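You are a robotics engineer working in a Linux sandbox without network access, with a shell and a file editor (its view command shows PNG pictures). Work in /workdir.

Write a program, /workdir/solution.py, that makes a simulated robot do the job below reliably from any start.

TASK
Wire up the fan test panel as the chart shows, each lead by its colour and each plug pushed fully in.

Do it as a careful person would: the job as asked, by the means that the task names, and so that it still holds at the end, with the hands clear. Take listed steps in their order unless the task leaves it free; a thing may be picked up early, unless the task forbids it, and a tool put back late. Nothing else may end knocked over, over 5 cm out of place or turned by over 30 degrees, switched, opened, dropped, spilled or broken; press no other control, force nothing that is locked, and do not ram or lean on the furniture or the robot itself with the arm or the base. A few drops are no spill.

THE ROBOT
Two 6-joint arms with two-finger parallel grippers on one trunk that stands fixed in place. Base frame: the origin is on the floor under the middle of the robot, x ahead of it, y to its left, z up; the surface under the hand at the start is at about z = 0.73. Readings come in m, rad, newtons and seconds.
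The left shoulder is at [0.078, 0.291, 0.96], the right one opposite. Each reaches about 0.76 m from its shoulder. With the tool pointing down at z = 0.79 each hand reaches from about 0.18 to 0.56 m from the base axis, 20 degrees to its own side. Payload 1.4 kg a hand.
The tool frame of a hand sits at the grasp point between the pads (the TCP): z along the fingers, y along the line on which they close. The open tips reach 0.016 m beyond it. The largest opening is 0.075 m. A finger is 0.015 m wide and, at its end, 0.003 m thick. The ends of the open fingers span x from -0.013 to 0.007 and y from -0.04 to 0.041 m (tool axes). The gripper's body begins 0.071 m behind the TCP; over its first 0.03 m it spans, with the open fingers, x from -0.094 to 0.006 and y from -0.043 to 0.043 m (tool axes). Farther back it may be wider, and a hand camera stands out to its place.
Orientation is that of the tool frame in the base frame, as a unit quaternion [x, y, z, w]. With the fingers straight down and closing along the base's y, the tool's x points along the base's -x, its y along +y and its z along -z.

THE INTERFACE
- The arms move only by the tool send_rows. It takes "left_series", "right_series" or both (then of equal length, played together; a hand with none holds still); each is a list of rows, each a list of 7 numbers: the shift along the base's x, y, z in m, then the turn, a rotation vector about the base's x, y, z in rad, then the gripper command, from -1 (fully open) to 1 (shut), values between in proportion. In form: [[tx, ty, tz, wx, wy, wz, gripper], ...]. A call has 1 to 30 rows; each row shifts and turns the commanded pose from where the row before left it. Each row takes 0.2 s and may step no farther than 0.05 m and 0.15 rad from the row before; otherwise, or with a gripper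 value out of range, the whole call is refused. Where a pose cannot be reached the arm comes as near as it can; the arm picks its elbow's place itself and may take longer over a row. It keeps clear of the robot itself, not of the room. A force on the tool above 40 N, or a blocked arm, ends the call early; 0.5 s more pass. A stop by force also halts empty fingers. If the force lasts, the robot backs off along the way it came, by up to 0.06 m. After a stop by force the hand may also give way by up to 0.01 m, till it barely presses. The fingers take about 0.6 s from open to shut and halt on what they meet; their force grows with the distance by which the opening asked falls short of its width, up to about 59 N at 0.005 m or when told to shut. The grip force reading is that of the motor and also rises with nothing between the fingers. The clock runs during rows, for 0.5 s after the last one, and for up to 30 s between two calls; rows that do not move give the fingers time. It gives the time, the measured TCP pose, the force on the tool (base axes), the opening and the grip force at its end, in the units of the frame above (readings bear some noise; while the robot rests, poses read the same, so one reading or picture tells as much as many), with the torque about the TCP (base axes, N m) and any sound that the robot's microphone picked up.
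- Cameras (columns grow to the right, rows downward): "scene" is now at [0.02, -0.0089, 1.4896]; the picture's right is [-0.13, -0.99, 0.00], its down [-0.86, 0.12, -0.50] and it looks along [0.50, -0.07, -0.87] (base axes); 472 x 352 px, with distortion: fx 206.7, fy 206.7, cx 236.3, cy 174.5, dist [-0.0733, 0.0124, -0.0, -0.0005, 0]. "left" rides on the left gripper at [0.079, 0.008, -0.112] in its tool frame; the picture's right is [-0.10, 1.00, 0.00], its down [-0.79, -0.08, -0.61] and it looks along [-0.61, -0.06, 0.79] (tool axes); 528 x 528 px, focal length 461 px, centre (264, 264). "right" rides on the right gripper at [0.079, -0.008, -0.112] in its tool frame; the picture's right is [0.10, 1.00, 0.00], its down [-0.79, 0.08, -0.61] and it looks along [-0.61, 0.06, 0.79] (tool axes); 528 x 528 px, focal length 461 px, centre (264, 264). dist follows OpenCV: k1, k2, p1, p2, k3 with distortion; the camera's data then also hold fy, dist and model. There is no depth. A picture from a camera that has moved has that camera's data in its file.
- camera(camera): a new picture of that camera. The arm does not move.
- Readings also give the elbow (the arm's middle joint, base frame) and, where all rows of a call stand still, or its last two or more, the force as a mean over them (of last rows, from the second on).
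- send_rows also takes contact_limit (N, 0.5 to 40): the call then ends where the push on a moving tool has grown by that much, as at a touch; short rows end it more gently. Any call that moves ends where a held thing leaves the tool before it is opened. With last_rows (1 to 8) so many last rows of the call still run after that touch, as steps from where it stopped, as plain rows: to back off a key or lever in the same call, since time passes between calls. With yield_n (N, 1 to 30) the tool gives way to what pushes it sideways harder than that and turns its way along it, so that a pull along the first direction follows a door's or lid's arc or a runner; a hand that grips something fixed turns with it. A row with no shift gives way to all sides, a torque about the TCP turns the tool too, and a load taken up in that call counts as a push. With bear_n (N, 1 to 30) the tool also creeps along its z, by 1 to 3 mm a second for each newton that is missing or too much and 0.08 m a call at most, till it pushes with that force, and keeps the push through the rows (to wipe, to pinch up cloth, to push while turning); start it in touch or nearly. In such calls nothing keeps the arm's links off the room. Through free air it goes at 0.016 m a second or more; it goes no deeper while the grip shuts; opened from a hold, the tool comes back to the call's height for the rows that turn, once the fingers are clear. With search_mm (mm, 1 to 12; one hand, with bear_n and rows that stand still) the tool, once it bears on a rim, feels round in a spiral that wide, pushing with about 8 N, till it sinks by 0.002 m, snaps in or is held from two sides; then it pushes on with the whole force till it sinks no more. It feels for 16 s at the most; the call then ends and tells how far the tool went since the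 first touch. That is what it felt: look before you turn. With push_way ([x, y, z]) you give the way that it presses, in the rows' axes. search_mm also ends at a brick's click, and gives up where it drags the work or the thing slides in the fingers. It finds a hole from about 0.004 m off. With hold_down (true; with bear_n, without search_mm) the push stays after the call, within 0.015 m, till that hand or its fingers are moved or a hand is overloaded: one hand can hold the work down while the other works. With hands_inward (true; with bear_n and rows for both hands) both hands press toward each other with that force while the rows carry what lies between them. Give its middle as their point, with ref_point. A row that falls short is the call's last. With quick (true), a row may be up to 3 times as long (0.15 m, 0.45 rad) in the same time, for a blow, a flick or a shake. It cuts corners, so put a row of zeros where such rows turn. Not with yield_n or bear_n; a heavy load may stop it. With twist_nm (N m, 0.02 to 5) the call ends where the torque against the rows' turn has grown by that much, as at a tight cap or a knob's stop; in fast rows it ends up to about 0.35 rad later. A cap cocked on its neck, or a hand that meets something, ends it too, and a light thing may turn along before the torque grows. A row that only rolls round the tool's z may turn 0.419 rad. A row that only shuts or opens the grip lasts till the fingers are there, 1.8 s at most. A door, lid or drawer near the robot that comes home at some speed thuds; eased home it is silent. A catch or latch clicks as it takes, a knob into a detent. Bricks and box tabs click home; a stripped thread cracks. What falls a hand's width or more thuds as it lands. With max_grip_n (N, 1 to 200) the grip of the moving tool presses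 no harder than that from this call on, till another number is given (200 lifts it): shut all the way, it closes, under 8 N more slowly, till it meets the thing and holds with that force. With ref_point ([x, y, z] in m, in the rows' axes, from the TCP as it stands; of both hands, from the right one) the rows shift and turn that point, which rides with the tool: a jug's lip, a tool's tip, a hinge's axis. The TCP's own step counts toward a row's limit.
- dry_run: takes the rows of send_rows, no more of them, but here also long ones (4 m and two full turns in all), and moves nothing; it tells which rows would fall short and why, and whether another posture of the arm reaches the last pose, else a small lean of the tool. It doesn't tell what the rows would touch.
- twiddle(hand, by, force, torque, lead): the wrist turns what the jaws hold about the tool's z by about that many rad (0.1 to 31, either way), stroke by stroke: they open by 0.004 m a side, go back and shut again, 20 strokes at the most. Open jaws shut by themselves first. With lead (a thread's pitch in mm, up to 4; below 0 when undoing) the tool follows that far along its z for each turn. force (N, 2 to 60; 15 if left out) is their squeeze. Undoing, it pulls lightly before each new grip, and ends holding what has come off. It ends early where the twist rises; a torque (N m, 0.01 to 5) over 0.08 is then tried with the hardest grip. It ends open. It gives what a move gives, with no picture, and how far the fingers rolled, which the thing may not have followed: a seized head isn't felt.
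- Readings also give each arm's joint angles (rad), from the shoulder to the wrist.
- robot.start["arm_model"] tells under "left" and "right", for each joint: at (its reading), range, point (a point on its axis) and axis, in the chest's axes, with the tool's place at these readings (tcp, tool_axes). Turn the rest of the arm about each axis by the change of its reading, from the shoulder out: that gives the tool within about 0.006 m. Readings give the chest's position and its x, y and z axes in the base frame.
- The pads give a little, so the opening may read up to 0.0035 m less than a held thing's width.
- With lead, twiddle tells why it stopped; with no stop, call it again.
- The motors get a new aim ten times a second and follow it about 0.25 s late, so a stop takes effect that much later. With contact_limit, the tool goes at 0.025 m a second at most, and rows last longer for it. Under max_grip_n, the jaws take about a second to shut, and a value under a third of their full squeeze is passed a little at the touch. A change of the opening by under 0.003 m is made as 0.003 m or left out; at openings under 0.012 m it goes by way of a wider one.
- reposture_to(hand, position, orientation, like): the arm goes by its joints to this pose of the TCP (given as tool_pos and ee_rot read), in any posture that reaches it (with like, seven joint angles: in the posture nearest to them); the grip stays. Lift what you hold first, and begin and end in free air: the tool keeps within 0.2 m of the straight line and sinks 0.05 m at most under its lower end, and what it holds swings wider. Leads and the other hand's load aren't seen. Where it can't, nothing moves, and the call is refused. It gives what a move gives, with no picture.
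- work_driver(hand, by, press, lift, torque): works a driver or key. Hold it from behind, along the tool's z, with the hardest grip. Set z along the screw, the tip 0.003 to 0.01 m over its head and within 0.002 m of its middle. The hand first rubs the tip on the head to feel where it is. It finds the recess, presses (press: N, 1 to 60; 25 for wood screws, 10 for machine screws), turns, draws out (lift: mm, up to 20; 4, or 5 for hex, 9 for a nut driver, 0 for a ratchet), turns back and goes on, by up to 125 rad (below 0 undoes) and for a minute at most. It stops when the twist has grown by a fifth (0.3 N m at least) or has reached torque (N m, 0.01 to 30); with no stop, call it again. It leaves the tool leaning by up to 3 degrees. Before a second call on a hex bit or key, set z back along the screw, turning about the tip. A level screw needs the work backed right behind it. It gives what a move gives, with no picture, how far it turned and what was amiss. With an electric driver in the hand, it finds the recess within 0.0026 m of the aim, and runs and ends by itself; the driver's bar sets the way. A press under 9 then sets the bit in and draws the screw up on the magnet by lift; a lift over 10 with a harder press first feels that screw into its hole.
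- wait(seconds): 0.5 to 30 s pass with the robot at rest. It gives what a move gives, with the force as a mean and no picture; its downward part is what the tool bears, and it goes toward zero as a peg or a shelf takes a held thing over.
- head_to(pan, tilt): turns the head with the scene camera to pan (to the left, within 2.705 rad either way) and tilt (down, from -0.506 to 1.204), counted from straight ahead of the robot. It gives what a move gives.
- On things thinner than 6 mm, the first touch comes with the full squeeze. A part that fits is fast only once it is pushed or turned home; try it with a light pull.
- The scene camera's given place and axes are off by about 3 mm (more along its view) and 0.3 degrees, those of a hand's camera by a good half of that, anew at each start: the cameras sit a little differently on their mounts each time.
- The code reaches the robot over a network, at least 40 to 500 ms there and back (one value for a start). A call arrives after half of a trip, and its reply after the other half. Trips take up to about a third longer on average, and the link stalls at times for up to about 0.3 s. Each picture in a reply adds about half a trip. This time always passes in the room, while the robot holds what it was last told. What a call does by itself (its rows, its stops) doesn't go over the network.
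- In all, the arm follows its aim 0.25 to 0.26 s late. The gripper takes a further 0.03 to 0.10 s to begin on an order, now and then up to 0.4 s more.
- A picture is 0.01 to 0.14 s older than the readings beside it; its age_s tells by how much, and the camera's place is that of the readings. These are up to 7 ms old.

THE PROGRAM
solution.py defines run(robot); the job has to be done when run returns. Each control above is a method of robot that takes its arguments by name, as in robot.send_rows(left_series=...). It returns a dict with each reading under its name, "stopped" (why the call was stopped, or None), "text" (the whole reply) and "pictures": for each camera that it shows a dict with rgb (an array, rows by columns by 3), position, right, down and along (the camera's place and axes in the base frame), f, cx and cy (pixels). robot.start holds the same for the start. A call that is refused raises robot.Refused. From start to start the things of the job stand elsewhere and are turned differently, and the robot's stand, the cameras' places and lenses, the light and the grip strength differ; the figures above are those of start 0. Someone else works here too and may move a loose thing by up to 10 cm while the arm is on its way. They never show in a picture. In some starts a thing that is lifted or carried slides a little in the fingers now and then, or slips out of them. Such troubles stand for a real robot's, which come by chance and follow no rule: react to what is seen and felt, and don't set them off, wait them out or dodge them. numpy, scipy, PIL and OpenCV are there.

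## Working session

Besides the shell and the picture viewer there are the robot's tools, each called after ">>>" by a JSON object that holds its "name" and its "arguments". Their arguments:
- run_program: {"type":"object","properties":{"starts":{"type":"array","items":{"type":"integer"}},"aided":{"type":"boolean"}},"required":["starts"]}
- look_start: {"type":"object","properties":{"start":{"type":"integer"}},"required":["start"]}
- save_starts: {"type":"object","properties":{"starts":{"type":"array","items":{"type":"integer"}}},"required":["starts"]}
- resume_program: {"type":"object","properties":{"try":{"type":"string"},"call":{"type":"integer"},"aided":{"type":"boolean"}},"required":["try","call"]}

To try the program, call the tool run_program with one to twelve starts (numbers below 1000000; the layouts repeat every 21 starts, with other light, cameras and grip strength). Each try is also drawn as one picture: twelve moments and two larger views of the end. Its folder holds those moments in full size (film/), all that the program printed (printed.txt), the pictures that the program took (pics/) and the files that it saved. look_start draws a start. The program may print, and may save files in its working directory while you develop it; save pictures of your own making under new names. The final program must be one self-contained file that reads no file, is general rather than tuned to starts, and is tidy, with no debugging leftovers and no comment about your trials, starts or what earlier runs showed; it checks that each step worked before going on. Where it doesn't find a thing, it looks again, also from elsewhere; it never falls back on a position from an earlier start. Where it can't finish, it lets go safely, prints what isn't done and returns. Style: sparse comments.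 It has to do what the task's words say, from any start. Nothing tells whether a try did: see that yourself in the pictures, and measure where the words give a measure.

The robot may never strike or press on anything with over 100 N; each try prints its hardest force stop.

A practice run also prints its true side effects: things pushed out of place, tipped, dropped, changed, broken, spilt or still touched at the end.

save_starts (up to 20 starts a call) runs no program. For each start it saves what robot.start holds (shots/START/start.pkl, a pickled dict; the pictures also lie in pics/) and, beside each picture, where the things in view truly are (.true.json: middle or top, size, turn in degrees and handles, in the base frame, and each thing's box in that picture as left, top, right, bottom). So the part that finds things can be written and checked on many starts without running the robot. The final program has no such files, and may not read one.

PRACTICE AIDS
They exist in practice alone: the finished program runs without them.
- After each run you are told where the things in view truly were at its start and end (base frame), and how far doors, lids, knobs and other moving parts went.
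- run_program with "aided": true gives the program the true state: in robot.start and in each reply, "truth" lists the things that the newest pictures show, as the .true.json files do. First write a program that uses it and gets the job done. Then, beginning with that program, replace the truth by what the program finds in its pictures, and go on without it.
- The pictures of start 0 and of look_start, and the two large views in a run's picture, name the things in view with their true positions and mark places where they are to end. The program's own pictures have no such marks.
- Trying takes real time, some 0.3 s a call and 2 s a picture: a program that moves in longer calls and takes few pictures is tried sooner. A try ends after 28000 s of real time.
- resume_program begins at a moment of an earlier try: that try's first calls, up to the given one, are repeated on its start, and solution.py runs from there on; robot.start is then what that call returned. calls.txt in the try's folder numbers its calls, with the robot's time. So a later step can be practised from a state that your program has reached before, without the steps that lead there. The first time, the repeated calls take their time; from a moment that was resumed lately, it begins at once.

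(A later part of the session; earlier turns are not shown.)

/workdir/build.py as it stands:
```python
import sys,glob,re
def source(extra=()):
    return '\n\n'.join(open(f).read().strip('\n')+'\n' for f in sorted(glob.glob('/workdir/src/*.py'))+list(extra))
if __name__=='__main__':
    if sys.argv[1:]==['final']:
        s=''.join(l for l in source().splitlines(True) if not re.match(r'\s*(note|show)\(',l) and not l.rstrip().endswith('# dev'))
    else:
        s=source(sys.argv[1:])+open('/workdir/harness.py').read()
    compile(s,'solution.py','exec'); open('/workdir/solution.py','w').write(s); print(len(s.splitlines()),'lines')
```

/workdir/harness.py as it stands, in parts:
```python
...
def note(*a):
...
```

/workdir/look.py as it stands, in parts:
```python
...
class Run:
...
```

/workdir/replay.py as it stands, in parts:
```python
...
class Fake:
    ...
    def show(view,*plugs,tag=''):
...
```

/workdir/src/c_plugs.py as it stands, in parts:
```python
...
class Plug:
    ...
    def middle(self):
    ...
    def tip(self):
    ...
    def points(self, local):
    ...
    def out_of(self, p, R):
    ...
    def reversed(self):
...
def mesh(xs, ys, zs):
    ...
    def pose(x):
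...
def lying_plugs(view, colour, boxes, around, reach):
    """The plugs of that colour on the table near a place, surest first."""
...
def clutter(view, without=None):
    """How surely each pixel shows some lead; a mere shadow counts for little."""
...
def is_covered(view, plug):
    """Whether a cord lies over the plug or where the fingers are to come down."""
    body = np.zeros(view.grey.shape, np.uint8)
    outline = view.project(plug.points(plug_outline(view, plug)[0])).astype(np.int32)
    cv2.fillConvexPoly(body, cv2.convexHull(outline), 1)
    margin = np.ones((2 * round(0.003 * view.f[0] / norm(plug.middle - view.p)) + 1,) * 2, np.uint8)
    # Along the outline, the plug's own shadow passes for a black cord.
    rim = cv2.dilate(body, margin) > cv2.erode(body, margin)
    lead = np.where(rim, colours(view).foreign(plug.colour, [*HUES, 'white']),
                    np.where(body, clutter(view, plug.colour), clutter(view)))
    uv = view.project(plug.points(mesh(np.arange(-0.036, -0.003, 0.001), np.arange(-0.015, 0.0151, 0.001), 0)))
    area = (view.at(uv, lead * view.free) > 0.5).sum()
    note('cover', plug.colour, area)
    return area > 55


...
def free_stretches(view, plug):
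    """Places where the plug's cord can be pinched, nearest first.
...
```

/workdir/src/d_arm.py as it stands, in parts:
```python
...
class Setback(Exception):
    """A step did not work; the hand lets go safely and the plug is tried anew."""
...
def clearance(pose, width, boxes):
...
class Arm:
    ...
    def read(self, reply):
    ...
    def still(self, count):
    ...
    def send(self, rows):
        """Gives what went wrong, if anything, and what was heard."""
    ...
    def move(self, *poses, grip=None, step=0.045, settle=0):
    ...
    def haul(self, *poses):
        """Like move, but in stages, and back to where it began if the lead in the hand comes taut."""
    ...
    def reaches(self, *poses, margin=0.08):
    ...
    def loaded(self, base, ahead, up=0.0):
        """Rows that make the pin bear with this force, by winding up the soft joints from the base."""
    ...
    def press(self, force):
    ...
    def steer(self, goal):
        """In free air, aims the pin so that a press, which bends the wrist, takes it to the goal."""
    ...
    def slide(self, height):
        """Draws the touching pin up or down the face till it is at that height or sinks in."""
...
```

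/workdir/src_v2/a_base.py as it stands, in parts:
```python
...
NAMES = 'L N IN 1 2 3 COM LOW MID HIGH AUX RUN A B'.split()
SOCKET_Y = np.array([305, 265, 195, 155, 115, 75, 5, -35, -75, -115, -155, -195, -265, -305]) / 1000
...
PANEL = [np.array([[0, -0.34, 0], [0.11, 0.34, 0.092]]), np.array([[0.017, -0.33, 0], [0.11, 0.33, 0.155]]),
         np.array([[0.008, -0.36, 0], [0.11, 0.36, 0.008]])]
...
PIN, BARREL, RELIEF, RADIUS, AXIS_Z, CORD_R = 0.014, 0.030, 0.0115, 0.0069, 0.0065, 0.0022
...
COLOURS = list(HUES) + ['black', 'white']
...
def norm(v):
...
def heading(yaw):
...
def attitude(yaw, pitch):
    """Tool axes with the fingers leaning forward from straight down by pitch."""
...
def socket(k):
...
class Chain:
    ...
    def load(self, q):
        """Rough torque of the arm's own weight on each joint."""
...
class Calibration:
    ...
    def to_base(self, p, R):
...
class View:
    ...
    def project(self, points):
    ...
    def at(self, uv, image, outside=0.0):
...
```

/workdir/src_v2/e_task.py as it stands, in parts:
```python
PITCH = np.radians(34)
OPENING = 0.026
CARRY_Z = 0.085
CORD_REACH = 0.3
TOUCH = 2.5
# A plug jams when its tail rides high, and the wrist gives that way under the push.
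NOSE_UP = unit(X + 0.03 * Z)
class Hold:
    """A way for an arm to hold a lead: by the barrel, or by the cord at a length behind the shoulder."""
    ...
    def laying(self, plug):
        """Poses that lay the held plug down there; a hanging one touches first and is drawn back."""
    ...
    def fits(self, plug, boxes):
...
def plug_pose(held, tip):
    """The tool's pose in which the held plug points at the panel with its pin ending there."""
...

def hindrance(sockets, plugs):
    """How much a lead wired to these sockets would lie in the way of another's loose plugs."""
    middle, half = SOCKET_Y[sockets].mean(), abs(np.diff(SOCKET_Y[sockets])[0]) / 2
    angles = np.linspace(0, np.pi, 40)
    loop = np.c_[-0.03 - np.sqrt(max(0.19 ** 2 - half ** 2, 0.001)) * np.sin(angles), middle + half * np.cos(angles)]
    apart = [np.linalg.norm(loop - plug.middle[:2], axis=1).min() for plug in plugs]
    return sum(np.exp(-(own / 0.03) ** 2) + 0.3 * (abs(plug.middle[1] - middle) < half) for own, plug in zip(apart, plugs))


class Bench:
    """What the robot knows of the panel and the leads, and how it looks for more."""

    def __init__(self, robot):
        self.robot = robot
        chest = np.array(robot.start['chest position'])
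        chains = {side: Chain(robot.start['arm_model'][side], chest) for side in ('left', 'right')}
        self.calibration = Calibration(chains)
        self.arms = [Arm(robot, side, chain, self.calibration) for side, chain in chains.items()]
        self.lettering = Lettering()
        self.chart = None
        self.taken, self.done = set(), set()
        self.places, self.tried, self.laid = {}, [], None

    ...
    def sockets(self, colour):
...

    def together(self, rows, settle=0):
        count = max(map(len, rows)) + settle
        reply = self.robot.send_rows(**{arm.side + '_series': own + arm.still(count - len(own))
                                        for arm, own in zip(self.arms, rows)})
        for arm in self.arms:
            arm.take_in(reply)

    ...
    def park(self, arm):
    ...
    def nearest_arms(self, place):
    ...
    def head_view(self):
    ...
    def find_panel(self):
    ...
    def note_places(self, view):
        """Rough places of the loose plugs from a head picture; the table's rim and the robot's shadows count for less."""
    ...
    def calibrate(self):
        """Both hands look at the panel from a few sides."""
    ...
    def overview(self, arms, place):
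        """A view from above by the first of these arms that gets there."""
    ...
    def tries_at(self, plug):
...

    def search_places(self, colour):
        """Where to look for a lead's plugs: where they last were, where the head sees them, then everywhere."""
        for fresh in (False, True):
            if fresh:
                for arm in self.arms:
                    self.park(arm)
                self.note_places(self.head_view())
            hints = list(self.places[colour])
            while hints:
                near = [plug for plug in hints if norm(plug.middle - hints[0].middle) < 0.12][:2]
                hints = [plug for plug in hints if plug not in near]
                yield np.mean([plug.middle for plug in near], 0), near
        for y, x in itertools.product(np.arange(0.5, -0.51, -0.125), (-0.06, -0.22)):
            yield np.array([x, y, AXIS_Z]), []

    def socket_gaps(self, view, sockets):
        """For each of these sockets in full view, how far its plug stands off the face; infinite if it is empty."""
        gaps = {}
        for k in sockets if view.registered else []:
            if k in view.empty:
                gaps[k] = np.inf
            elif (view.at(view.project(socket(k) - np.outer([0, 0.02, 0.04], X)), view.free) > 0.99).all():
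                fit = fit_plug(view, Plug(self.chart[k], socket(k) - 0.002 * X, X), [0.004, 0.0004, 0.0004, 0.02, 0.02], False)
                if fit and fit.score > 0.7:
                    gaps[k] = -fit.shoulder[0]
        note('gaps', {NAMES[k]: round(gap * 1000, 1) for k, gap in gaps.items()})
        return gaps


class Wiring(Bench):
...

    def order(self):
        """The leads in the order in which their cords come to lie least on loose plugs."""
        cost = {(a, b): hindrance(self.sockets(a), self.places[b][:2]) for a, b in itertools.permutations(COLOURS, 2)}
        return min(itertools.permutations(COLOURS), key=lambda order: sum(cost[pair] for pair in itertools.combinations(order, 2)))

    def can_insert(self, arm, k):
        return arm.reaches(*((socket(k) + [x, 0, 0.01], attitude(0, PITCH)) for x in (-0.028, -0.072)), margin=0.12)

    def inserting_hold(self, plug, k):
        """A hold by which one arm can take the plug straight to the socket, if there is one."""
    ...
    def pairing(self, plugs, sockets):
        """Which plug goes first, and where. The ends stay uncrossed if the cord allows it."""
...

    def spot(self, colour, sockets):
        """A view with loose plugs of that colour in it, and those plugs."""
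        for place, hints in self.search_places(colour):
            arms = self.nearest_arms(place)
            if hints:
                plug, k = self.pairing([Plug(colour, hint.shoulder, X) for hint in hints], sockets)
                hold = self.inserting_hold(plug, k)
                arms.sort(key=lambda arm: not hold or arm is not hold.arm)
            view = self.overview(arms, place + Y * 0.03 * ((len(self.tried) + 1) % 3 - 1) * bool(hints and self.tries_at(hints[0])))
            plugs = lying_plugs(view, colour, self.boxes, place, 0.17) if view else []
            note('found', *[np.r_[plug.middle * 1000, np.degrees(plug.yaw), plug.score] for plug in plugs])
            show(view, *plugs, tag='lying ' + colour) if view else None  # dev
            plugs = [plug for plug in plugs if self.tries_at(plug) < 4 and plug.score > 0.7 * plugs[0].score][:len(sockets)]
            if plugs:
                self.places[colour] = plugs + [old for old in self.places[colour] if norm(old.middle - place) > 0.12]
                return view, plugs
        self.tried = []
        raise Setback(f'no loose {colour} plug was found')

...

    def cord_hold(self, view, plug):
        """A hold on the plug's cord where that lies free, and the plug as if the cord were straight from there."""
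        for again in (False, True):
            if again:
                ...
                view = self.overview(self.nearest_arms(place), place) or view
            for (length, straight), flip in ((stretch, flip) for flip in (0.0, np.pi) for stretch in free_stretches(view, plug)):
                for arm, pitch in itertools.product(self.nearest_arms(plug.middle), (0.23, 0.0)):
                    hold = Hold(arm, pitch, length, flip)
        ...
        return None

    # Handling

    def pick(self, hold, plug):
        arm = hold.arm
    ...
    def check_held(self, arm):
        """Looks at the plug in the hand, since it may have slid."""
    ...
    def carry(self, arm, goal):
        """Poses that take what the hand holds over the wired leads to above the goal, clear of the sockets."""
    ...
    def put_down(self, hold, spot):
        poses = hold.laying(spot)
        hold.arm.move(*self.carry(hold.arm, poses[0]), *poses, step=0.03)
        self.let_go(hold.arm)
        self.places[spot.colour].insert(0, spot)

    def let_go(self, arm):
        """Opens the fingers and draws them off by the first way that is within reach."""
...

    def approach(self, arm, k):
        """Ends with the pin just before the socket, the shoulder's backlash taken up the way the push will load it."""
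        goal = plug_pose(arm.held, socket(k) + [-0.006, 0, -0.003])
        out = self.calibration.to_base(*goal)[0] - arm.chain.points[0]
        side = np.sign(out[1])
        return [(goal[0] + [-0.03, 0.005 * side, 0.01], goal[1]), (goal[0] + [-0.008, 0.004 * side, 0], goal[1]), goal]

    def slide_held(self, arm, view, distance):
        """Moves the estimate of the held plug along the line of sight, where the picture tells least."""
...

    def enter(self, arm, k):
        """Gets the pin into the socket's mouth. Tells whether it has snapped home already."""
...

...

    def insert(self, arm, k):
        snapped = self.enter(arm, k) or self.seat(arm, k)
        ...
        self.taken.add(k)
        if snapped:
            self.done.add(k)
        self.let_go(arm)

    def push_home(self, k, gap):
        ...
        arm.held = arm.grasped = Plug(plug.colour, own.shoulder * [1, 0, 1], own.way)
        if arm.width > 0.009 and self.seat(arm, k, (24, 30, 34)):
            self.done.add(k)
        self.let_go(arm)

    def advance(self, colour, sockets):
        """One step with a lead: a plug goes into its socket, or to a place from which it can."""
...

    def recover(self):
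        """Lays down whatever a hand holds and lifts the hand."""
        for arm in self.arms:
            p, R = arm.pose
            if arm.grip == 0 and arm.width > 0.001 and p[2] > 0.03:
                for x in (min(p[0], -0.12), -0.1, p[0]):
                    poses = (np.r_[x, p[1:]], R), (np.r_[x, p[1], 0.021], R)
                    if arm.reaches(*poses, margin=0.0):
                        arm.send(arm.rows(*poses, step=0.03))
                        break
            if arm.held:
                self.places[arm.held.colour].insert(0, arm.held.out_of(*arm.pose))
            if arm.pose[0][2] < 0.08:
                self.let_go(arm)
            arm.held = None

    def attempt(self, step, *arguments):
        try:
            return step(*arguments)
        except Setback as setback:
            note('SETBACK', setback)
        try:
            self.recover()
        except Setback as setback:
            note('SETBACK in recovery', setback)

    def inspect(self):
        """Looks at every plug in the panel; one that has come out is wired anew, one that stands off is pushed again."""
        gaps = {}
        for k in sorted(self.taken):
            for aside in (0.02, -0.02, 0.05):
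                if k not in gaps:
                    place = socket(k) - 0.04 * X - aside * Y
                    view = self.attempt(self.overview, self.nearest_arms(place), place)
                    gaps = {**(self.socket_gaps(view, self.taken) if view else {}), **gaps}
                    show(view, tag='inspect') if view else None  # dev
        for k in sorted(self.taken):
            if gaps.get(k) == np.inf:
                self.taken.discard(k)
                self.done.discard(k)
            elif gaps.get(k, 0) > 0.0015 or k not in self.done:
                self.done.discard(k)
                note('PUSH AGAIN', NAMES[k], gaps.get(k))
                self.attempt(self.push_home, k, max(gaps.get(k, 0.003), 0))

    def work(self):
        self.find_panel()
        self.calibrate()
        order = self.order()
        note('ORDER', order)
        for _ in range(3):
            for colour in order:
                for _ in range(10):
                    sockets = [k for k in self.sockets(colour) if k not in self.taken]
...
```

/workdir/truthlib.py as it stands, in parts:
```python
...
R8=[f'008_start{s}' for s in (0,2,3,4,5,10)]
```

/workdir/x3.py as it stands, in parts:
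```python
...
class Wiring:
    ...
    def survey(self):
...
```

View /workdir/v/a.png

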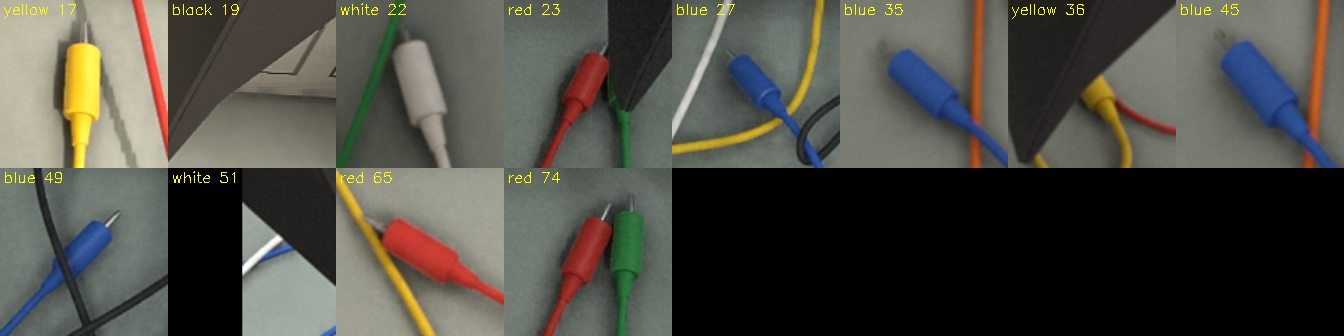

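```bash
cd /workdir && sed -i 's/return area > 55/return area > 40/' src/c_plugs.py && python3 - <<'E'
s=open('src/e_task.py').read()
def swap(first,last,new):
    global s
    a=s.index(first); b=s.index(last,a); s=s[:a]+new+s[b:]
s=s.replace("TOUCH = 2.5\n","TOUCH = 5.0\n# How far the arm gives under a push without its readings showing it, in m for each newton.\nFLEX = 0.00028\n")
swap("def hindrance(","class Bench",'''def within(plug, zone):
    return plug.middle[0] > -0.25 and zone[0] < plug.middle[1] < zone[1]


''')
s=s.replace("self.places, self.tried, self.laid = {}, [], None","self.places, self.tried, self.laid, self.caught = {}, [], None, None")
swap("    def search_places(","    def socket_gaps(",'''    def survey(self, colour, arms, place):
        """Looks from above for loose plugs of that colour. Gives the view and the plugs."""
        view = self.overview(arms, place)
        plugs = lying_plugs(view, colour, self.boxes, place, 0.17) if view else []
        note('found', colour, *[np.r_[plug.middle * 1000, np.degrees(plug.yaw), plug.score] for plug in plugs])
        show(view, *plugs, tag='lying ' + colour) if view else None  # dev
        plugs = [plug for plug in plugs if plug.score > 0.7 * plugs[0].score][:len(self.free_sockets(colour))]
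        others = [old for old in self.places[colour] if all(norm(old.middle - plug.middle) > 0.025 for plug in plugs)]
        for old in others:
            if len(plugs) == len(self.free_sockets(colour)):
                old.score = 0.0
            elif norm(old.middle - place) < 0.12:
                old.score *= 0.4
        self.places[colour] = plugs + [old for old in others if old.score > 0.12]
        return view, [plug for plug in plugs if self.tries_at(plug) < 4]

    def refresh(self):
        for arm in self.arms:
            self.park(arm)
        self.note_places(self.head_view())

    def search_places(self, colour):
        """Where to look for a lead's plugs: where they last were, where the head sees them, then everywhere."""
        for fresh in (False, True):
            if fresh:
                self.refresh()
            hints = list(self.places[colour])
            while hints:
                near = [plug for plug in hints if norm(plug.middle - hints[0].middle) < 0.12][:2]
                hints = [plug for plug in hints if plug not in near]
                yield np.mean([plug.middle for plug in near], 0), near
        for y, x in itertools.product(np.arange(0.5, -0.51, -0.125), (-0.06, -0.22)):
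            yield np.array([x, y, AXIS_Z]), []

''')
s=s.replace('''    def together(self''','''    def free_sockets(self, colour):
        return [k for k in self.sockets(colour) if k not in self.taken]

    def together(self''')
swap("    def order(self):","    def can_insert(",'''    def zone(self, colour, other):
        """The strip that the other lead's plugs have to leave before this lead is wired over it.

        A plug left inside a wired loop links the two leads, and leads with far-apart sockets are too short for that.
        """
        own = SOCKET_Y[self.sockets(colour)]
        margin = 0.06 if abs(own.mean() - SOCKET_Y[self.sockets(other)].mean()) > 0.3 else NEAR_MARGIN
        return own.min() - margin, own.max() + margin

    def order(self):
        """The leads in the order in which the fewest plugs have to be moved aside or come to lie under a cord."""
        zones = {pair: self.zone(*pair) for pair in itertools.permutations(COLOURS, 2)}
        spans = {colour: (min(SOCKET_Y[self.sockets(colour)]) - 0.03, max(SOCKET_Y[self.sockets(colour)]) + 0.03) for colour in COLOURS}
        seen = {colour: [float(plug.middle[1]) for plug in self.places[colour][:2]] for colour in COLOURS}

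        def cost(order):
            places, total = {colour: list(ys) for colour, ys in seen.items()}, 0.0
            for (n, colour), (m, other) in itertools.combinations(enumerate(order), 2):
                for i, y in enumerate(places[other]):
                    if zones[colour, other][0] < y < zones[colour, other][1]:
                        banned = [zones[before, other] for before in order[n:m]]
                        edges = [edge for low, high in banned for edge in (low - 0.03, high + 0.03)]
                        new = min((edge for edge in edges if not any(low < edge < high for low, high in banned)), key=lambda edge: abs(edge - y))
                        buried = sum(abs(new - own) < 0.07 for before in order[n:m] for own in places[before])
                        total += 1 + abs(new - y) / 0.2 + 0.5 * buried
                        places[other][i] = new
                    elif spans[colour][0] < y < spans[colour][1]:
                        total += 0.8
            return total

        order = min(itertools.permutations(COLOURS), key=cost)
        note('cost', cost(order))
        return order

''')
swap("    def spot(self","    def cord_hold(",'''    def spot(self, colour):
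        """A view with loose plugs of that colour in it, and those plugs."""
        for place, hints in self.search_places(colour):
            arms = self.nearest_arms(place)
            if hints:
                plug, k = self.pairing([Plug(colour, hint.shoulder, X) for hint in hints], self.free_sockets(colour))
                hold = self.inserting_hold(plug, k)
                arms.sort(key=lambda arm: not hold or arm is not hold.arm)
                place = place + Y * 0.03 * ((len(self.tried) + 1) % 3 - 1) * bool(self.tries_at(hints[0]))
            view, plugs = self.survey(colour, arms, place)
            if plugs:
                return view, plugs
        self.tried = []
        raise Setback(f'no loose {colour} plug was found')

    def spots(self, plug, hold, near):
        """Places on the table, within the cord's reach of these sockets, where the hold can lay the plug."""
        way = heading(np.sign(plug.yaw) * 1.3 if hold.flip else 0.0)
        grid = mesh(np.arange(-0.17, -0.05, 0.02), np.arange(-0.44, 0.45, 0.02), AXIS_Z).reshape(-1, 3)
        spots = [Plug(plug.colour, p, way, 1.0) for p in grid if all(norm(p - socket(k)) < CORD_REACH + 0.04 for k in near)]
        return [spot for spot in spots if hold.arm.reaches(hold.laying(spot)[0], hold.laying(spot)[-1]) and hold.fits(spot, self.boxes)]

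    def clearest(self, arm, spots, target):
        """Of the spots about the one nearest to the target, that with the least lying on it."""
        if not spots:
            raise Setback('no place to put the plug down')
        nearest = min(spots, key=lambda spot: norm(spot.shoulder - target))
        spots = [spot for spot in spots if abs(spot.shoulder[1] - nearest.shoulder[1]) < 0.14]
        view = self.overview([arm], np.mean([spot.middle for spot in spots], 0))
        if view is None:
            return nearest
        lead = np.where(view.free > 0, clutter(view), 0.2)

        def cost(spot):
            patch = view.project(spot.points(mesh(np.arange(-0.05, 0.02, 0.002), np.arange(-0.028, 0.029, 0.002), -0.003)))
            return view.at(patch, lead, 0.2).mean() + 0.1 * norm(spot.shoulder - nearest.shoulder)

        best = min(spots, key=cost)
        show(view, best, tag='spot')
        return best

    def handy_spot(self, plug, hold, k):
        """A place to lay the plug from which it can be taken to socket k."""
        spots = self.spots(plug, hold, [m for m in self.sockets(plug.colour) if m in self.taken or m == k])
        handy = [spot for spot in spots if all(self.inserting_hold(Plug(plug.colour, spot.shoulder + [dx, dy, 0], heading(yaw)), k)
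                                               for dx, dy, yaw in ((0.01, 0.02, -0.2), (-0.01, -0.02, 0.2)))]
        return self.clearest(hold.arm, handy or spots, (plug.shoulder + socket(k) - 0.1 * X) / 2)

    def spot_aside(self, plug, hold, zones):
        """A place to lay the plug outside the zones, or as near to that as the hold gets."""
        def free(y):
            return all(not low - 0.015 < y < high + 0.015 for low, high in zones)

        goal = min(filter(free, np.arange(-0.44, 0.45, 0.02)), key=lambda y: abs(y - plug.middle[1]), default=0.44)
        spots = self.spots(plug, hold, [])
        aside = [spot for spot in spots if free(spot.middle[1]) and abs(spot.middle[1] - goal) < 0.14]
        return self.clearest(hold.arm, aside or spots, np.array([-0.12, goal, 0]))

''')
s=s.replace('''            for (length, straight), flip in ((stretch, flip) for flip in (0.0, np.pi) for stretch in free_stretches(view, plug)):
''','''            stretches = sorted(free_stretches(view, plug), key=lambda stretch: stretch[0], reverse=self.caught == plug.colour)
            for flip, (length, straight) in itertools.product((0.0, np.pi), stretches):
''')
s=s.replace('''    # Handling
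''','''    def choose_hold(self, view, plug, preferred=None, toward=None):
        """How to take the plug: by the barrel, or by the cord if the barrel is covered or has failed twice."""
        by_cord = self.caught == plug.colour or is_covered(view, plug) != (self.tries_at(plug) >= 2)
        note('PLAN', plug.colour, plug.shoulder * 1000, np.degrees(plug.yaw), 'by cord' * int(by_cord), 'try', self.tries_at(plug))
        self.tried.append(plug)
        holds = [Hold(arm, pitch) for arm in self.nearest_arms(plug.middle if toward is None else toward) for pitch in (PITCH, 0.25, 0.0)]
        hold = preferred or next((hold for hold in holds if hold.fits(plug, self.boxes)), None)
        hold, held = (self.cord_hold(view, plug) if by_cord or not hold else None) or (hold, plug)
        self.caught = None
        if not hold:
            raise Setback('no hand gets at the plug')
        return hold, held

    # Handling
''')
s=s.replace('''        hold.arm.move(*self.carry(hold.arm, poses[0]), *poses, step=0.03)
''','''        hold.arm.haul(*self.carry(hold.arm, poses[0]), poses[0])
        hold.arm.move(*poses[1:], step=0.03)
''')
swap("    def approach(self","    def slide_held(",'''    def approach(self, arm, k):
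        """Ends with the pin just before the socket, the shoulder's backlash taken up the way the push will load it."""
        goal = plug_pose(arm.held, socket(k) + [-0.006, 0, -0.004])
        side = np.sign((self.calibration.to_base(*goal)[0] - arm.chain.points[0])[1])
        return [(goal[0] + [-0.03, 0.005 * side, 0.01], goal[1]), (goal[0] + [-0.008, 0.004 * side, 0], goal[1]), goal]

''')
swap("    def enter(self","    def insert(self",'''    def drive(self, arm, k, depth, force):
        """Pushes the plug along the socket's axis, bearing down more and more to free a jam. Tells whether it snapped."""
        base, rest = (arm.lead(*plug_pose(arm.held, socket(k) + X * x), arm.q)[0] for x in (depth + FLEX * force, depth))
        rows = arm.loaded(base, force, 0.04 * force)
        for share in (0.0, 0.06, 0.12, 0.18, 0.24):
            rows += arm.loaded(base, force, -share * force)
        return 'snap' in arm.send(rows + arm.loaded(rest, 1.0) + arm.still(1))[1]

    def touch(self, arm, goal):
        """Sets the pin on the face at the goal."""
        for _ in range(3):
            self.check_held(arm)
            if abs((attitude(0, PITCH) @ arm.held.way)[2]) > 0.25:
                raise Setback('the plug has turned in the fingers')
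            arm.steer(goal)
            arm.press(TOUCH)
            view = self.check_held(arm)
            note('touch', (arm.tip - goal) * 1000)
            if abs(arm.tip[1] - goal[1]) < 0.0016:
                arm.slide(goal[2])
                return view
            arm.press(0.0)
        raise Setback('the pin cannot be aimed')

    def enter(self, arm, k):
        """Gets the pin into the socket's mouth. Tells whether it has snapped home already."""
        poses = self.approach(arm, k)
        arm.haul(*self.carry(arm, poses[0]), poses[0])
        for offset in ([0, 0], [0, -0.8], [0, 1.5], [1.8, 0], [-1.8, 0], [0, -2.2]):
            arm.move(*self.approach(arm, k)[1:])
            view = self.touch(arm, socket(k) + np.r_[0, offset[0], offset[1] - 0.4] / 1000)
            touched = arm.tip[0]
            snapped = self.drive(arm, k, 0.006, 13)
            note('test', NAMES[k], 'touched', touched * 1000, 'tip', (arm.tip - socket(k)) * 1000, snapped)
            if snapped or arm.tip[0] > min(touched + 0.0035, 0.0065):
                return snapped
            self.slide_held(arm, view, float(np.clip(0.001 - touched, -0.002, 0.002)))
        raise Setback('the pin did not find the socket')

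    def seat(self, arm, k, forces=(23, 27, 31, 34, 34)):
        """Pushes harder and harder till the plug snaps home."""
        for force in forces:
            snapped = self.drive(arm, k, 0.01, force)
            off = arm.tip - socket(k)
            note('seat', force, 'tip', off * 1000, 'snap' * snapped)
            if snapped or off[0] < 0.003 or norm(off[1:]) > 0.009:
                break
        return snapped

''')
s=s.replace('''        if arm.width > 0.009 and self.seat(arm, k, (24, 30, 34)):
            self.done.add(k)
''','''        before = arm.tip[0]
        if arm.width > 0.009 and (self.seat(arm, k, (26, 31, 34)) or k in self.snapped and arm.tip[0] < before + 0.002):
            self.done.add(k)
''')
s=s.replace("        if snapped:\n            self.done.add(k)\n","        if snapped:\n            self.snapped.add(k)\n")
s=s.replace("self.taken, self.done = set(), set()","self.taken, self.snapped, self.done = set(), set(), set()")
swap("    def advance(self","    def recover(",'''    def take(self, hold, held, plug):
        (self.pinch if hold.length else self.pick)(hold, held)
        self.places[plug.colour].remove(plug)

    def advance(self, colour):
        """One step with a lead: a plug goes into its socket, or to a place from which it can."""
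        view, plugs = self.spot(colour)
        plug, k = self.pairing(plugs, self.free_sockets(colour))
        if self.laid and self.laid[1] in self.free_sockets(colour):
            plug, k = next(((plug, self.laid[1]) for plug in plugs if norm(plug.middle - self.laid[0].middle) < 0.05), (plug, k))
        direct, self.laid = self.inserting_hold(plug, k), None
        hold, held = self.choose_hold(view, plug, direct)
        spot = None if hold is direct else self.handy_spot(plug, hold, k)
        self.take(hold, held, plug)
        if spot:
            note('MOVE', colour, NAMES[k], 'by cord' if hold.length else 'by barrel', spot.shoulder * 1000)
            self.put_down(hold, spot)
            self.laid = spot, k
        else:
            self.insert(hold.arm, k)

    def set_aside(self, hint, zones):
        """Moves a plug that lies in the first of these zones out of all of them."""
        view, plugs = self.survey(hint.colour, self.nearest_arms(hint.middle), hint.middle)
        plugs = [plug for plug in plugs if within(plug, zones[0])]
        if plugs:
            plug = max(plugs, key=lambda plug: abs(plug.middle[1] - np.mean(zones[0])))
            hold, held = self.choose_hold(view, plug, toward=Y * min(zones[0], key=lambda edge: abs(edge - plug.middle[1])))
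            spot = self.spot_aside(plug, hold, zones)
            self.take(hold, held, plug)
            note('ASIDE', plug.colour, 'by cord' if hold.length else 'by barrel', spot.shoulder * 1000)
            self.put_down(hold, spot)

    def wire(self, colour, later):
        """Wires one lead, after clearing its strip of the leads that come later."""
        for n, other in reversed(list(enumerate(later))):
            zones = [self.zone(before, other) for before in (colour, *later[:n]) if self.free_sockets(before)]
            for _ in range(6 * (len(self.free_sockets(other)) == 2)):
                hints = [plug for plug in self.places[other] if plug.score > 0.3 and within(plug, zones[0])]
                if hints:
                    self.attempt(self.set_aside, hints[0], zones)
        for _ in range(10):
            if self.free_sockets(colour):
                self.attempt(self.advance, colour)

''')
swap("    def recover(","    def inspect(",'''    def recover(self):
        """Lays down whatever a hand holds and lifts the hand."""
        for arm in self.arms:
            p, R = arm.pose
            if arm.grip == 0 and arm.width > 0.001 and p[2] > 0.03:
                for x, own in itertools.product((min(p[0], -0.12), -0.1, p[0], p[0] + 0.04), (R, attitude(0, 0.23))):
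                    poses = (np.r_[x, p[1:]], own), (np.r_[x, p[1], 0.021], own)
                    if arm.reaches(*poses, margin=0.0) and clearance(poses[1], OPENING, PANEL) > 0:
                        arm.send(arm.rows(*poses, step=0.03))
                        break
            if arm.held:
                lying = arm.held.out_of(*arm.pose)
                self.places[lying.colour].insert(0, Plug(lying.colour, lying.shoulder, lying.way, 1.0))
            if arm.grip == 0 and arm.width > 0.001 or arm.pose[0][2] < 0.08:
                self.let_go(arm)
            arm.held = None

    def attempt(self, step, *arguments):
        try:
            return step(*arguments)
        except Setback as setback:
            note('SETBACK', setback)
            if isinstance(setback, Caught):
                self.caught = self.tried[-1].colour
        try:
            self.recover()
        except Setback as setback:
            note('SETBACK in recovery', setback)

''')
swap('''        for k in sorted(self.taken):
            if gaps.get(k) == np.inf:''',"        for arm in self.arms:\n            self.attempt(self.park, arm)",'''        for k in sorted(self.taken):
            if gaps.get(k) == np.inf:
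                self.taken, self.snapped, self.done = (own - {k} for own in (self.taken, self.snapped, self.done))
            elif k in self.snapped and gaps.get(k, 0) < 0.0023:
                self.done.add(k)
            elif k not in self.done:
                note('PUSH AGAIN', NAMES[k], gaps.get(k))
                self.attempt(self.push_home, k, max(gaps.get(k, 0.003), 0))

    def work(self):
        self.find_panel()
        self.calibrate()
        order = self.order()
        note('ORDER', order)
        for _ in range(3):
            for n, colour in enumerate(order):
                if self.free_sockets(colour):
                    if self.taken:
                        self.attempt(self.refresh)
                    self.wire(colour, order[n + 1:])
            self.inspect()
            if len(self.done) == len(NAMES):
                break
''')
s=s.replace("CORD_REACH = 0.3\n","CORD_REACH = 0.3\nNEAR_MARGIN = 0.03\n")
open('src/e_task.py','w').write(s)
E
cat > g37.py <<'E'
from truthlib import *
import time
for n in R8:
    r=Run(n)
    for margin in (0.03,-1):
        rb=Fake(r.d); G2=load(build.source(),rb,True); job=G2['Wiring'](rb); G2['NEAR_MARGIN']=margin
        job.find_panel(); out=[]; G2['note']=lambda *a:out.append(a); t=time.time(); o=job.order()
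        print(n,margin,' '.join(o),'%.1f'%out[-1][1],'%.1fs'%(time.time()-t))
    print('    ',{c:[(round(p.middle[1]*100),round(p.score,1)) for p in job.places[c]] for c in COLOURS})
E
python3 g37.py
```

```text
008_start0 0.03 black white yellow green red blue orange 7.5 0.3s
008_start0 -1 black green red blue orange white yellow 7.3 0.2s
     {'red': [(26, np.float64(0.8)), (32, np.float64(0.8)), (30, np.float64(0.5)), (32, np.float64(0.3))], 'orange': [(-40, np.float64(0.7)), (-34, np.float64(0.7)), (33, np.float64(0.6)), (31, np.float64(0.5))], 'yellow': [(40, np.float64(0.8)), (46, np.float64(0.7))], 'green': [(17, np.float64(0.7)), (12, np.float64(0.7))], 'blue': [(-22, np.float64(0.9)), (-28, np.float64(0.9))], 'black': [(4, np.float64(0.9)), (-3, np.float64(0.9)), (4, np.float64(0.8)), (-4, np.float64(0.3))], 'white': [(-17, np.float64(0.9)), (-10, np.float64(0.9)), (-24, np.float64(0.2)), (-55, np.float64(0.2))]}
008_start2 0.03 red orange black green yellow blue white 7.7 0.4s
008_start2 -1 red orange black green blue white yellow 6.2 0.2s
     {'red': [(29, np.float64(0.8)), (22, np.float64(0.8))], 'orange': [(-38, np.float64(0.7)), (-31, np.float64(0.5))], 'yellow': [(39, np.float64(0.8)), (46, np.float64(0.6))], 'green': [(14, np.float64(0.8)), (7, np.float64(0.8))], 'blue': [(-21, np.float64(0.9)), (-27, np.float64(0.9))], 'black': [(1, np.float64(0.9)), (7, np.float64(0.8)), (-30, np.float64(0.4)), (-31, np.float64(0.3))], 'white': [(-3, np.float64(0.9)), (-10, np.float64(0.9)), (-11, np.float64(0.3)), (-11, np.float64(0.3))]}
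008_start3 0.03 red green white blue orange black yellow 7.9 0.4s
008_start3 -1 red green blue yellow white orange black 7.5 0.2s
     {'red': [(21, np.float64(0.9)), (28, np.float64(0.9)), (23, np.float64(0.2))], 'orange': [(-33, np.float64(0.9)), (-26, np.float64(0.9)), (-26, np.float64(0.8)), (30, np.float64(0.5))], 'yellow': [(39, np.float64(0.9)), (34, np.float64(0.9)), (37, np.float64(0.2))], 'green': [(14, np.float64(0.8)), (7, np.float64(0.8))], 'blue': [(-28, np.float64(0.9)), (-23, np.float64(0.9))], 'black': [(-5, np.float64(0.9)), (2, np.float64(0.9)), (55, np.float64(0.5)), (2, np.float64(0.4))], 'white': [(-18, np.float64(0.9)), (-11, np.float64(0.8)), (-18, np.float64(0.6)), (-12, np.float64(0.4))]}
008_start4 0.03 green yellow red white blue black orange 8.0 0.4s
008_start4 -1 green white yellow red blue orange black 7.5 0.2s
     {'red': [(20, np.float64(0.9)), (26, np.float64(0.9)), (29, np.float64(0.2))], 'orange': [(-34, np.float64(0.9)), (-40, np.float64(0.8)), (33, np.float64(0.6)), (35, np.float64(0.5))], 'yellow': [(40, np.float64(0.9)), (33, np.float64(0.9)), (36, np.float64(0.1)), (45, np.float64(0.1))], 'green': [(8, np.float64(0.9)), (14, np.float64(0.8))], 'blue': [(-28, np.float64(1.0)), (-22, np.float64(0.9))], 'black': [(1, np.float64(0.9)), (-5, np.float64(0.9)), (1, np.float64(0.2)), (2, np.float64(0.2))], 'white': [(-16, np.float64(1.0)), (-10, np.float64(1.0)), (-17, np.float64(0.4)), (-16, np.float64(0.3))]}
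008_start5 0.03 black green red yellow blue white orange 9.5 0.4s
008_start5 -1 black green red blue white orange yellow 7.1 0.2s
     {'red': [(18, np.float64(1.0)), (11, np.float64(0.9)), (20, np.float64(0.2)), (12, np.float64(0.2))], 'orange': [(-33, np.float64(1.0)), (-40, np.float64(0.9)), (-31, np.float64(0.2))], 'yellow': [(32, np.float64(1.0)), (39, np.float64(0.9)), (40, np.float64(0.3)), (40, np.float64(0.2))], 'green': [(22, np.float64(1.0)), (16, np.float64(0.9))], 'blue': [(-29, np.float64(1.0)), (-22, np.float64(1.0)), (-23, np.float64(0.5)), (-22, np.float64(0.3))], 'black': [(0, np.float64(1.0)), (7, np.float64(1.0)), (7, np.float64(0.5)), (57, np.float64(0.5))], 'white': [(-13, np.float64(1.0)), (-7, np.float64(0.9)), (-16, np.float64(0.6)), (-18, np.float64(0.5))]}
008_start10 0.03 green yellow red white blue black orange 7.3 0.4s
008_start10 -1 green white yellow red blue orange black 5.3 0.2s
     {'red': [(27, np.float64(0.9)), (21, np.float64(0.9))], 'orange': [(-39, np.float64(0.8)), (-46, np.float64(0.7))], 'yellow': [(33, np.float64(0.9)), (39, np.float64(0.8))], 'green': [(13, np.float64(0.9)), (6, np.float64(0.8))], 'blue': [(-19, np.float64(1.0)), (-26, np.float64(0.9))], 'black': [(-12, np.float64(0.9)), (-5, np.float64(0.9)), (45, np.float64(0.3)), (-14, np.float64(0.3))], 'white': [(-9, np.float64(1.0)), (-16, np.float64(1.0)), (-9, np.float64(0.7)), (-15, np.float64(0.6))]}
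```

```bash
cd /workdir && python3 - <<'E'
s=open('src/e_task.py').read()
a=s.index("    def order(self):"); b=s.index("    def can_insert(")
s=s[:a]+'''    def order(self):
        """The leads in the order in which the fewest plugs have to be moved aside or come to lie under a cord."""
        zones = {pair: self.zone(*pair) for pair in itertools.permutations(COLOURS, 2)}
        ends = {colour: sorted(SOCKET_Y[self.sockets(colour)]) for colour in COLOURS}

        def cost(order):
            places, total = {colour: [plug.middle[1] for plug in self.places[colour][:2]] for colour in order}, 0.0
            for (n, colour), (m, other) in itertools.combinations(enumerate(order), 2):
                for i, y in enumerate(places[other]):
                    if zones[colour, other][0] < y < zones[colour, other][1]:
                        banned = [zones[before, other] for before in order[n:m]]
                        edges = [edge for low, high in banned for edge in (low - 0.03, high + 0.03)]
                        free = [edge for edge in edges if not any(low < edge < high for low, high in banned)]
                        new = places[other][i] = min(free, key=lambda edge: abs(edge - y))
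                        buried = sum(abs(new - own) < 0.07 for before in order[n:m] for own in places[before])
                        total += 1 + abs(new - y) / 0.3 + 0.5 * buried
                        note('  ', colour, other, y, new, buried)
                    elif ends[colour][0] - 0.03 < y < ends[colour][1] + 0.03:
                        total += 0.8
            return total + sum(abs(y - sum(ends[colour]) / 2) for colour in order for y in places[colour]) / 0.2

        return min(itertools.permutations(COLOURS), key=cost)

'''+s[b:]
open('src/e_task.py','w').write(s)
E
cat > g37.py <<'E'
from truthlib import *
import time
for n in R8:
    r=Run(n)
    for margin in (0.03,-1):
        rb=Fake(r.d); G2=load(build.source().replace('return min(itertools.permutations(COLOURS), key=cost)','return min(itertools.permutations(COLOURS), key=cost),cost'),rb,True); job=G2['Wiring'](rb); G2['NEAR_MARGIN']=margin
        job.find_panel(); out=[]; o,cost=job.order(); G2['note']=lambda *a:out.append(a); c=cost(o)
        print(n,margin,' '.join(o),'%.1f'%c,' '.join('[%s:%s %d>%d b%d]'%(a[1][:3],a[2][:3],a[3]*100,a[4]*100,a[5]) for a in out))
E
python3 g37.py
```

```text
008_start0 0.03 green red white blue black yellow orange 22.2 [gre:whi -9>-17 b0] [gre:bla 4>-17 b3] [gre:bla -2>-17 b3]
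008_start0 -1 green red blue white black yellow orange 22.1 [blu:bla 4>-12 b2] [blu:bla -2>-12 b2]
008_start2 0.03 red white yellow green blue black orange 22.4 [whi:gre 14>21 b0] [whi:gre 7>21 b0] [whi:bla 0>-17 b1] [whi:bla 7>-17 b1] [bla:ora -31>-36 b0]
008_start2 -1 red green blue orange black white yellow 19.7 [blu:bla 0>-8 b0] [blu:bla 7>-8 b0]
008_start3 0.03 green red yellow white blue orange black 21.2 [gre:whi -10>-17 b0] [gre:bla -5>-32 b3] [gre:bla 1>-32 b3]
008_start3 -1 red green blue yellow white orange black 20.2 [blu:bla -5>-12 b2] [blu:bla 1>-12 b2]
008_start4 0.03 green yellow red white blue black orange 20.9 [gre:whi -9>-17 b0] [gre:bla 1>-17 b3] [gre:bla -4>-17 b3]
008_start4 -1 green white yellow red blue orange black 20.8 [whi:bla 1>-12 b2] [whi:bla -4>-12 b2]
008_start5 0.03 red blue black white orange green yellow 25.7 [red:gre 22>36 b0] [red:yel 32>36 b1] [blu:bla 0>-8 b0] [blu:bla 7>-8 b0] [blu:gre 15>32 b0] [bla:ora -33>-36 b0]
008_start5 -1 red blue black white yellow orange green 22.8 [blu:bla 0>-8 b0] [blu:bla 7>-8 b0]
008_start10 0.03 green white yellow red blue orange black 20.5 [gre:whi -8>-17 b0] [gre:bla -12>-32 b2] [gre:bla -5>-32 b2]
008_start10 -1 green white yellow red blue orange black 18.9 [whi:bla -5>-12 b3]
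```

```bash
cd /workdir && sed -i "/note('  ', colour, other, y, new, buried)/d" src/e_task.py && python3 build.py && cat > undefined.py <<'E'
import ast,sys,builtins
src=open('solution.py').read(); t=ast.parse(src)
defs=set(dir(builtins)); attrs=set()
for n in ast.walk(t):
    if isinstance(n,(ast.FunctionDef,ast.ClassDef)): defs.add(n.name); attrs.add(n.name)
    if isinstance(n,ast.arg): defs.add(n.arg)
    if isinstance(n,ast.Name) and isinstance(n.ctx,ast.Store): defs.add(n.id); attrs.add(n.id)
    if isinstance(n,ast.Attribute) and isinstance(n.ctx,ast.Store): attrs.add(n.attr)
    if isinstance(n,ast.alias): defs.add((n.asname or n.name).split('.')[0])
    if isinstance(n,ast.ExceptHandler) and n.name: defs.add(n.name)
used={n.id for n in ast.walk(t) if isinstance(n,ast.Name) and isinstance(n.ctx,ast.Load)}
ua={n.attr for n in ast.walk(t) if isinstance(n,ast.Attribute) and isinstance(n.ctx,ast.Load)}
print('undefined',used-defs)
print('unknown attrs',{n.attr for n in ast.walk(t) if isinstance(n,ast.Attribute) and isinstance(n.value,ast.Name) and n.value.id in('self','arm','hold','job','view','plug') and n.attr not in attrs})
top={n.name for n in ast.walk(t) if isinstance(n,(ast.FunctionDef,ast.ClassDef))}|{x.id for n in t.body if isinstance(n,ast.Assign) for x in ast.walk(n) if isinstance(x,ast.Name) and isinstance(x.ctx,ast.Store)}
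print('unused',top-used-ua)
E
python3 undefined.py
```

```text
1860 lines
undefined set()
unknown attrs set()
unused {'__getattr__'}
```

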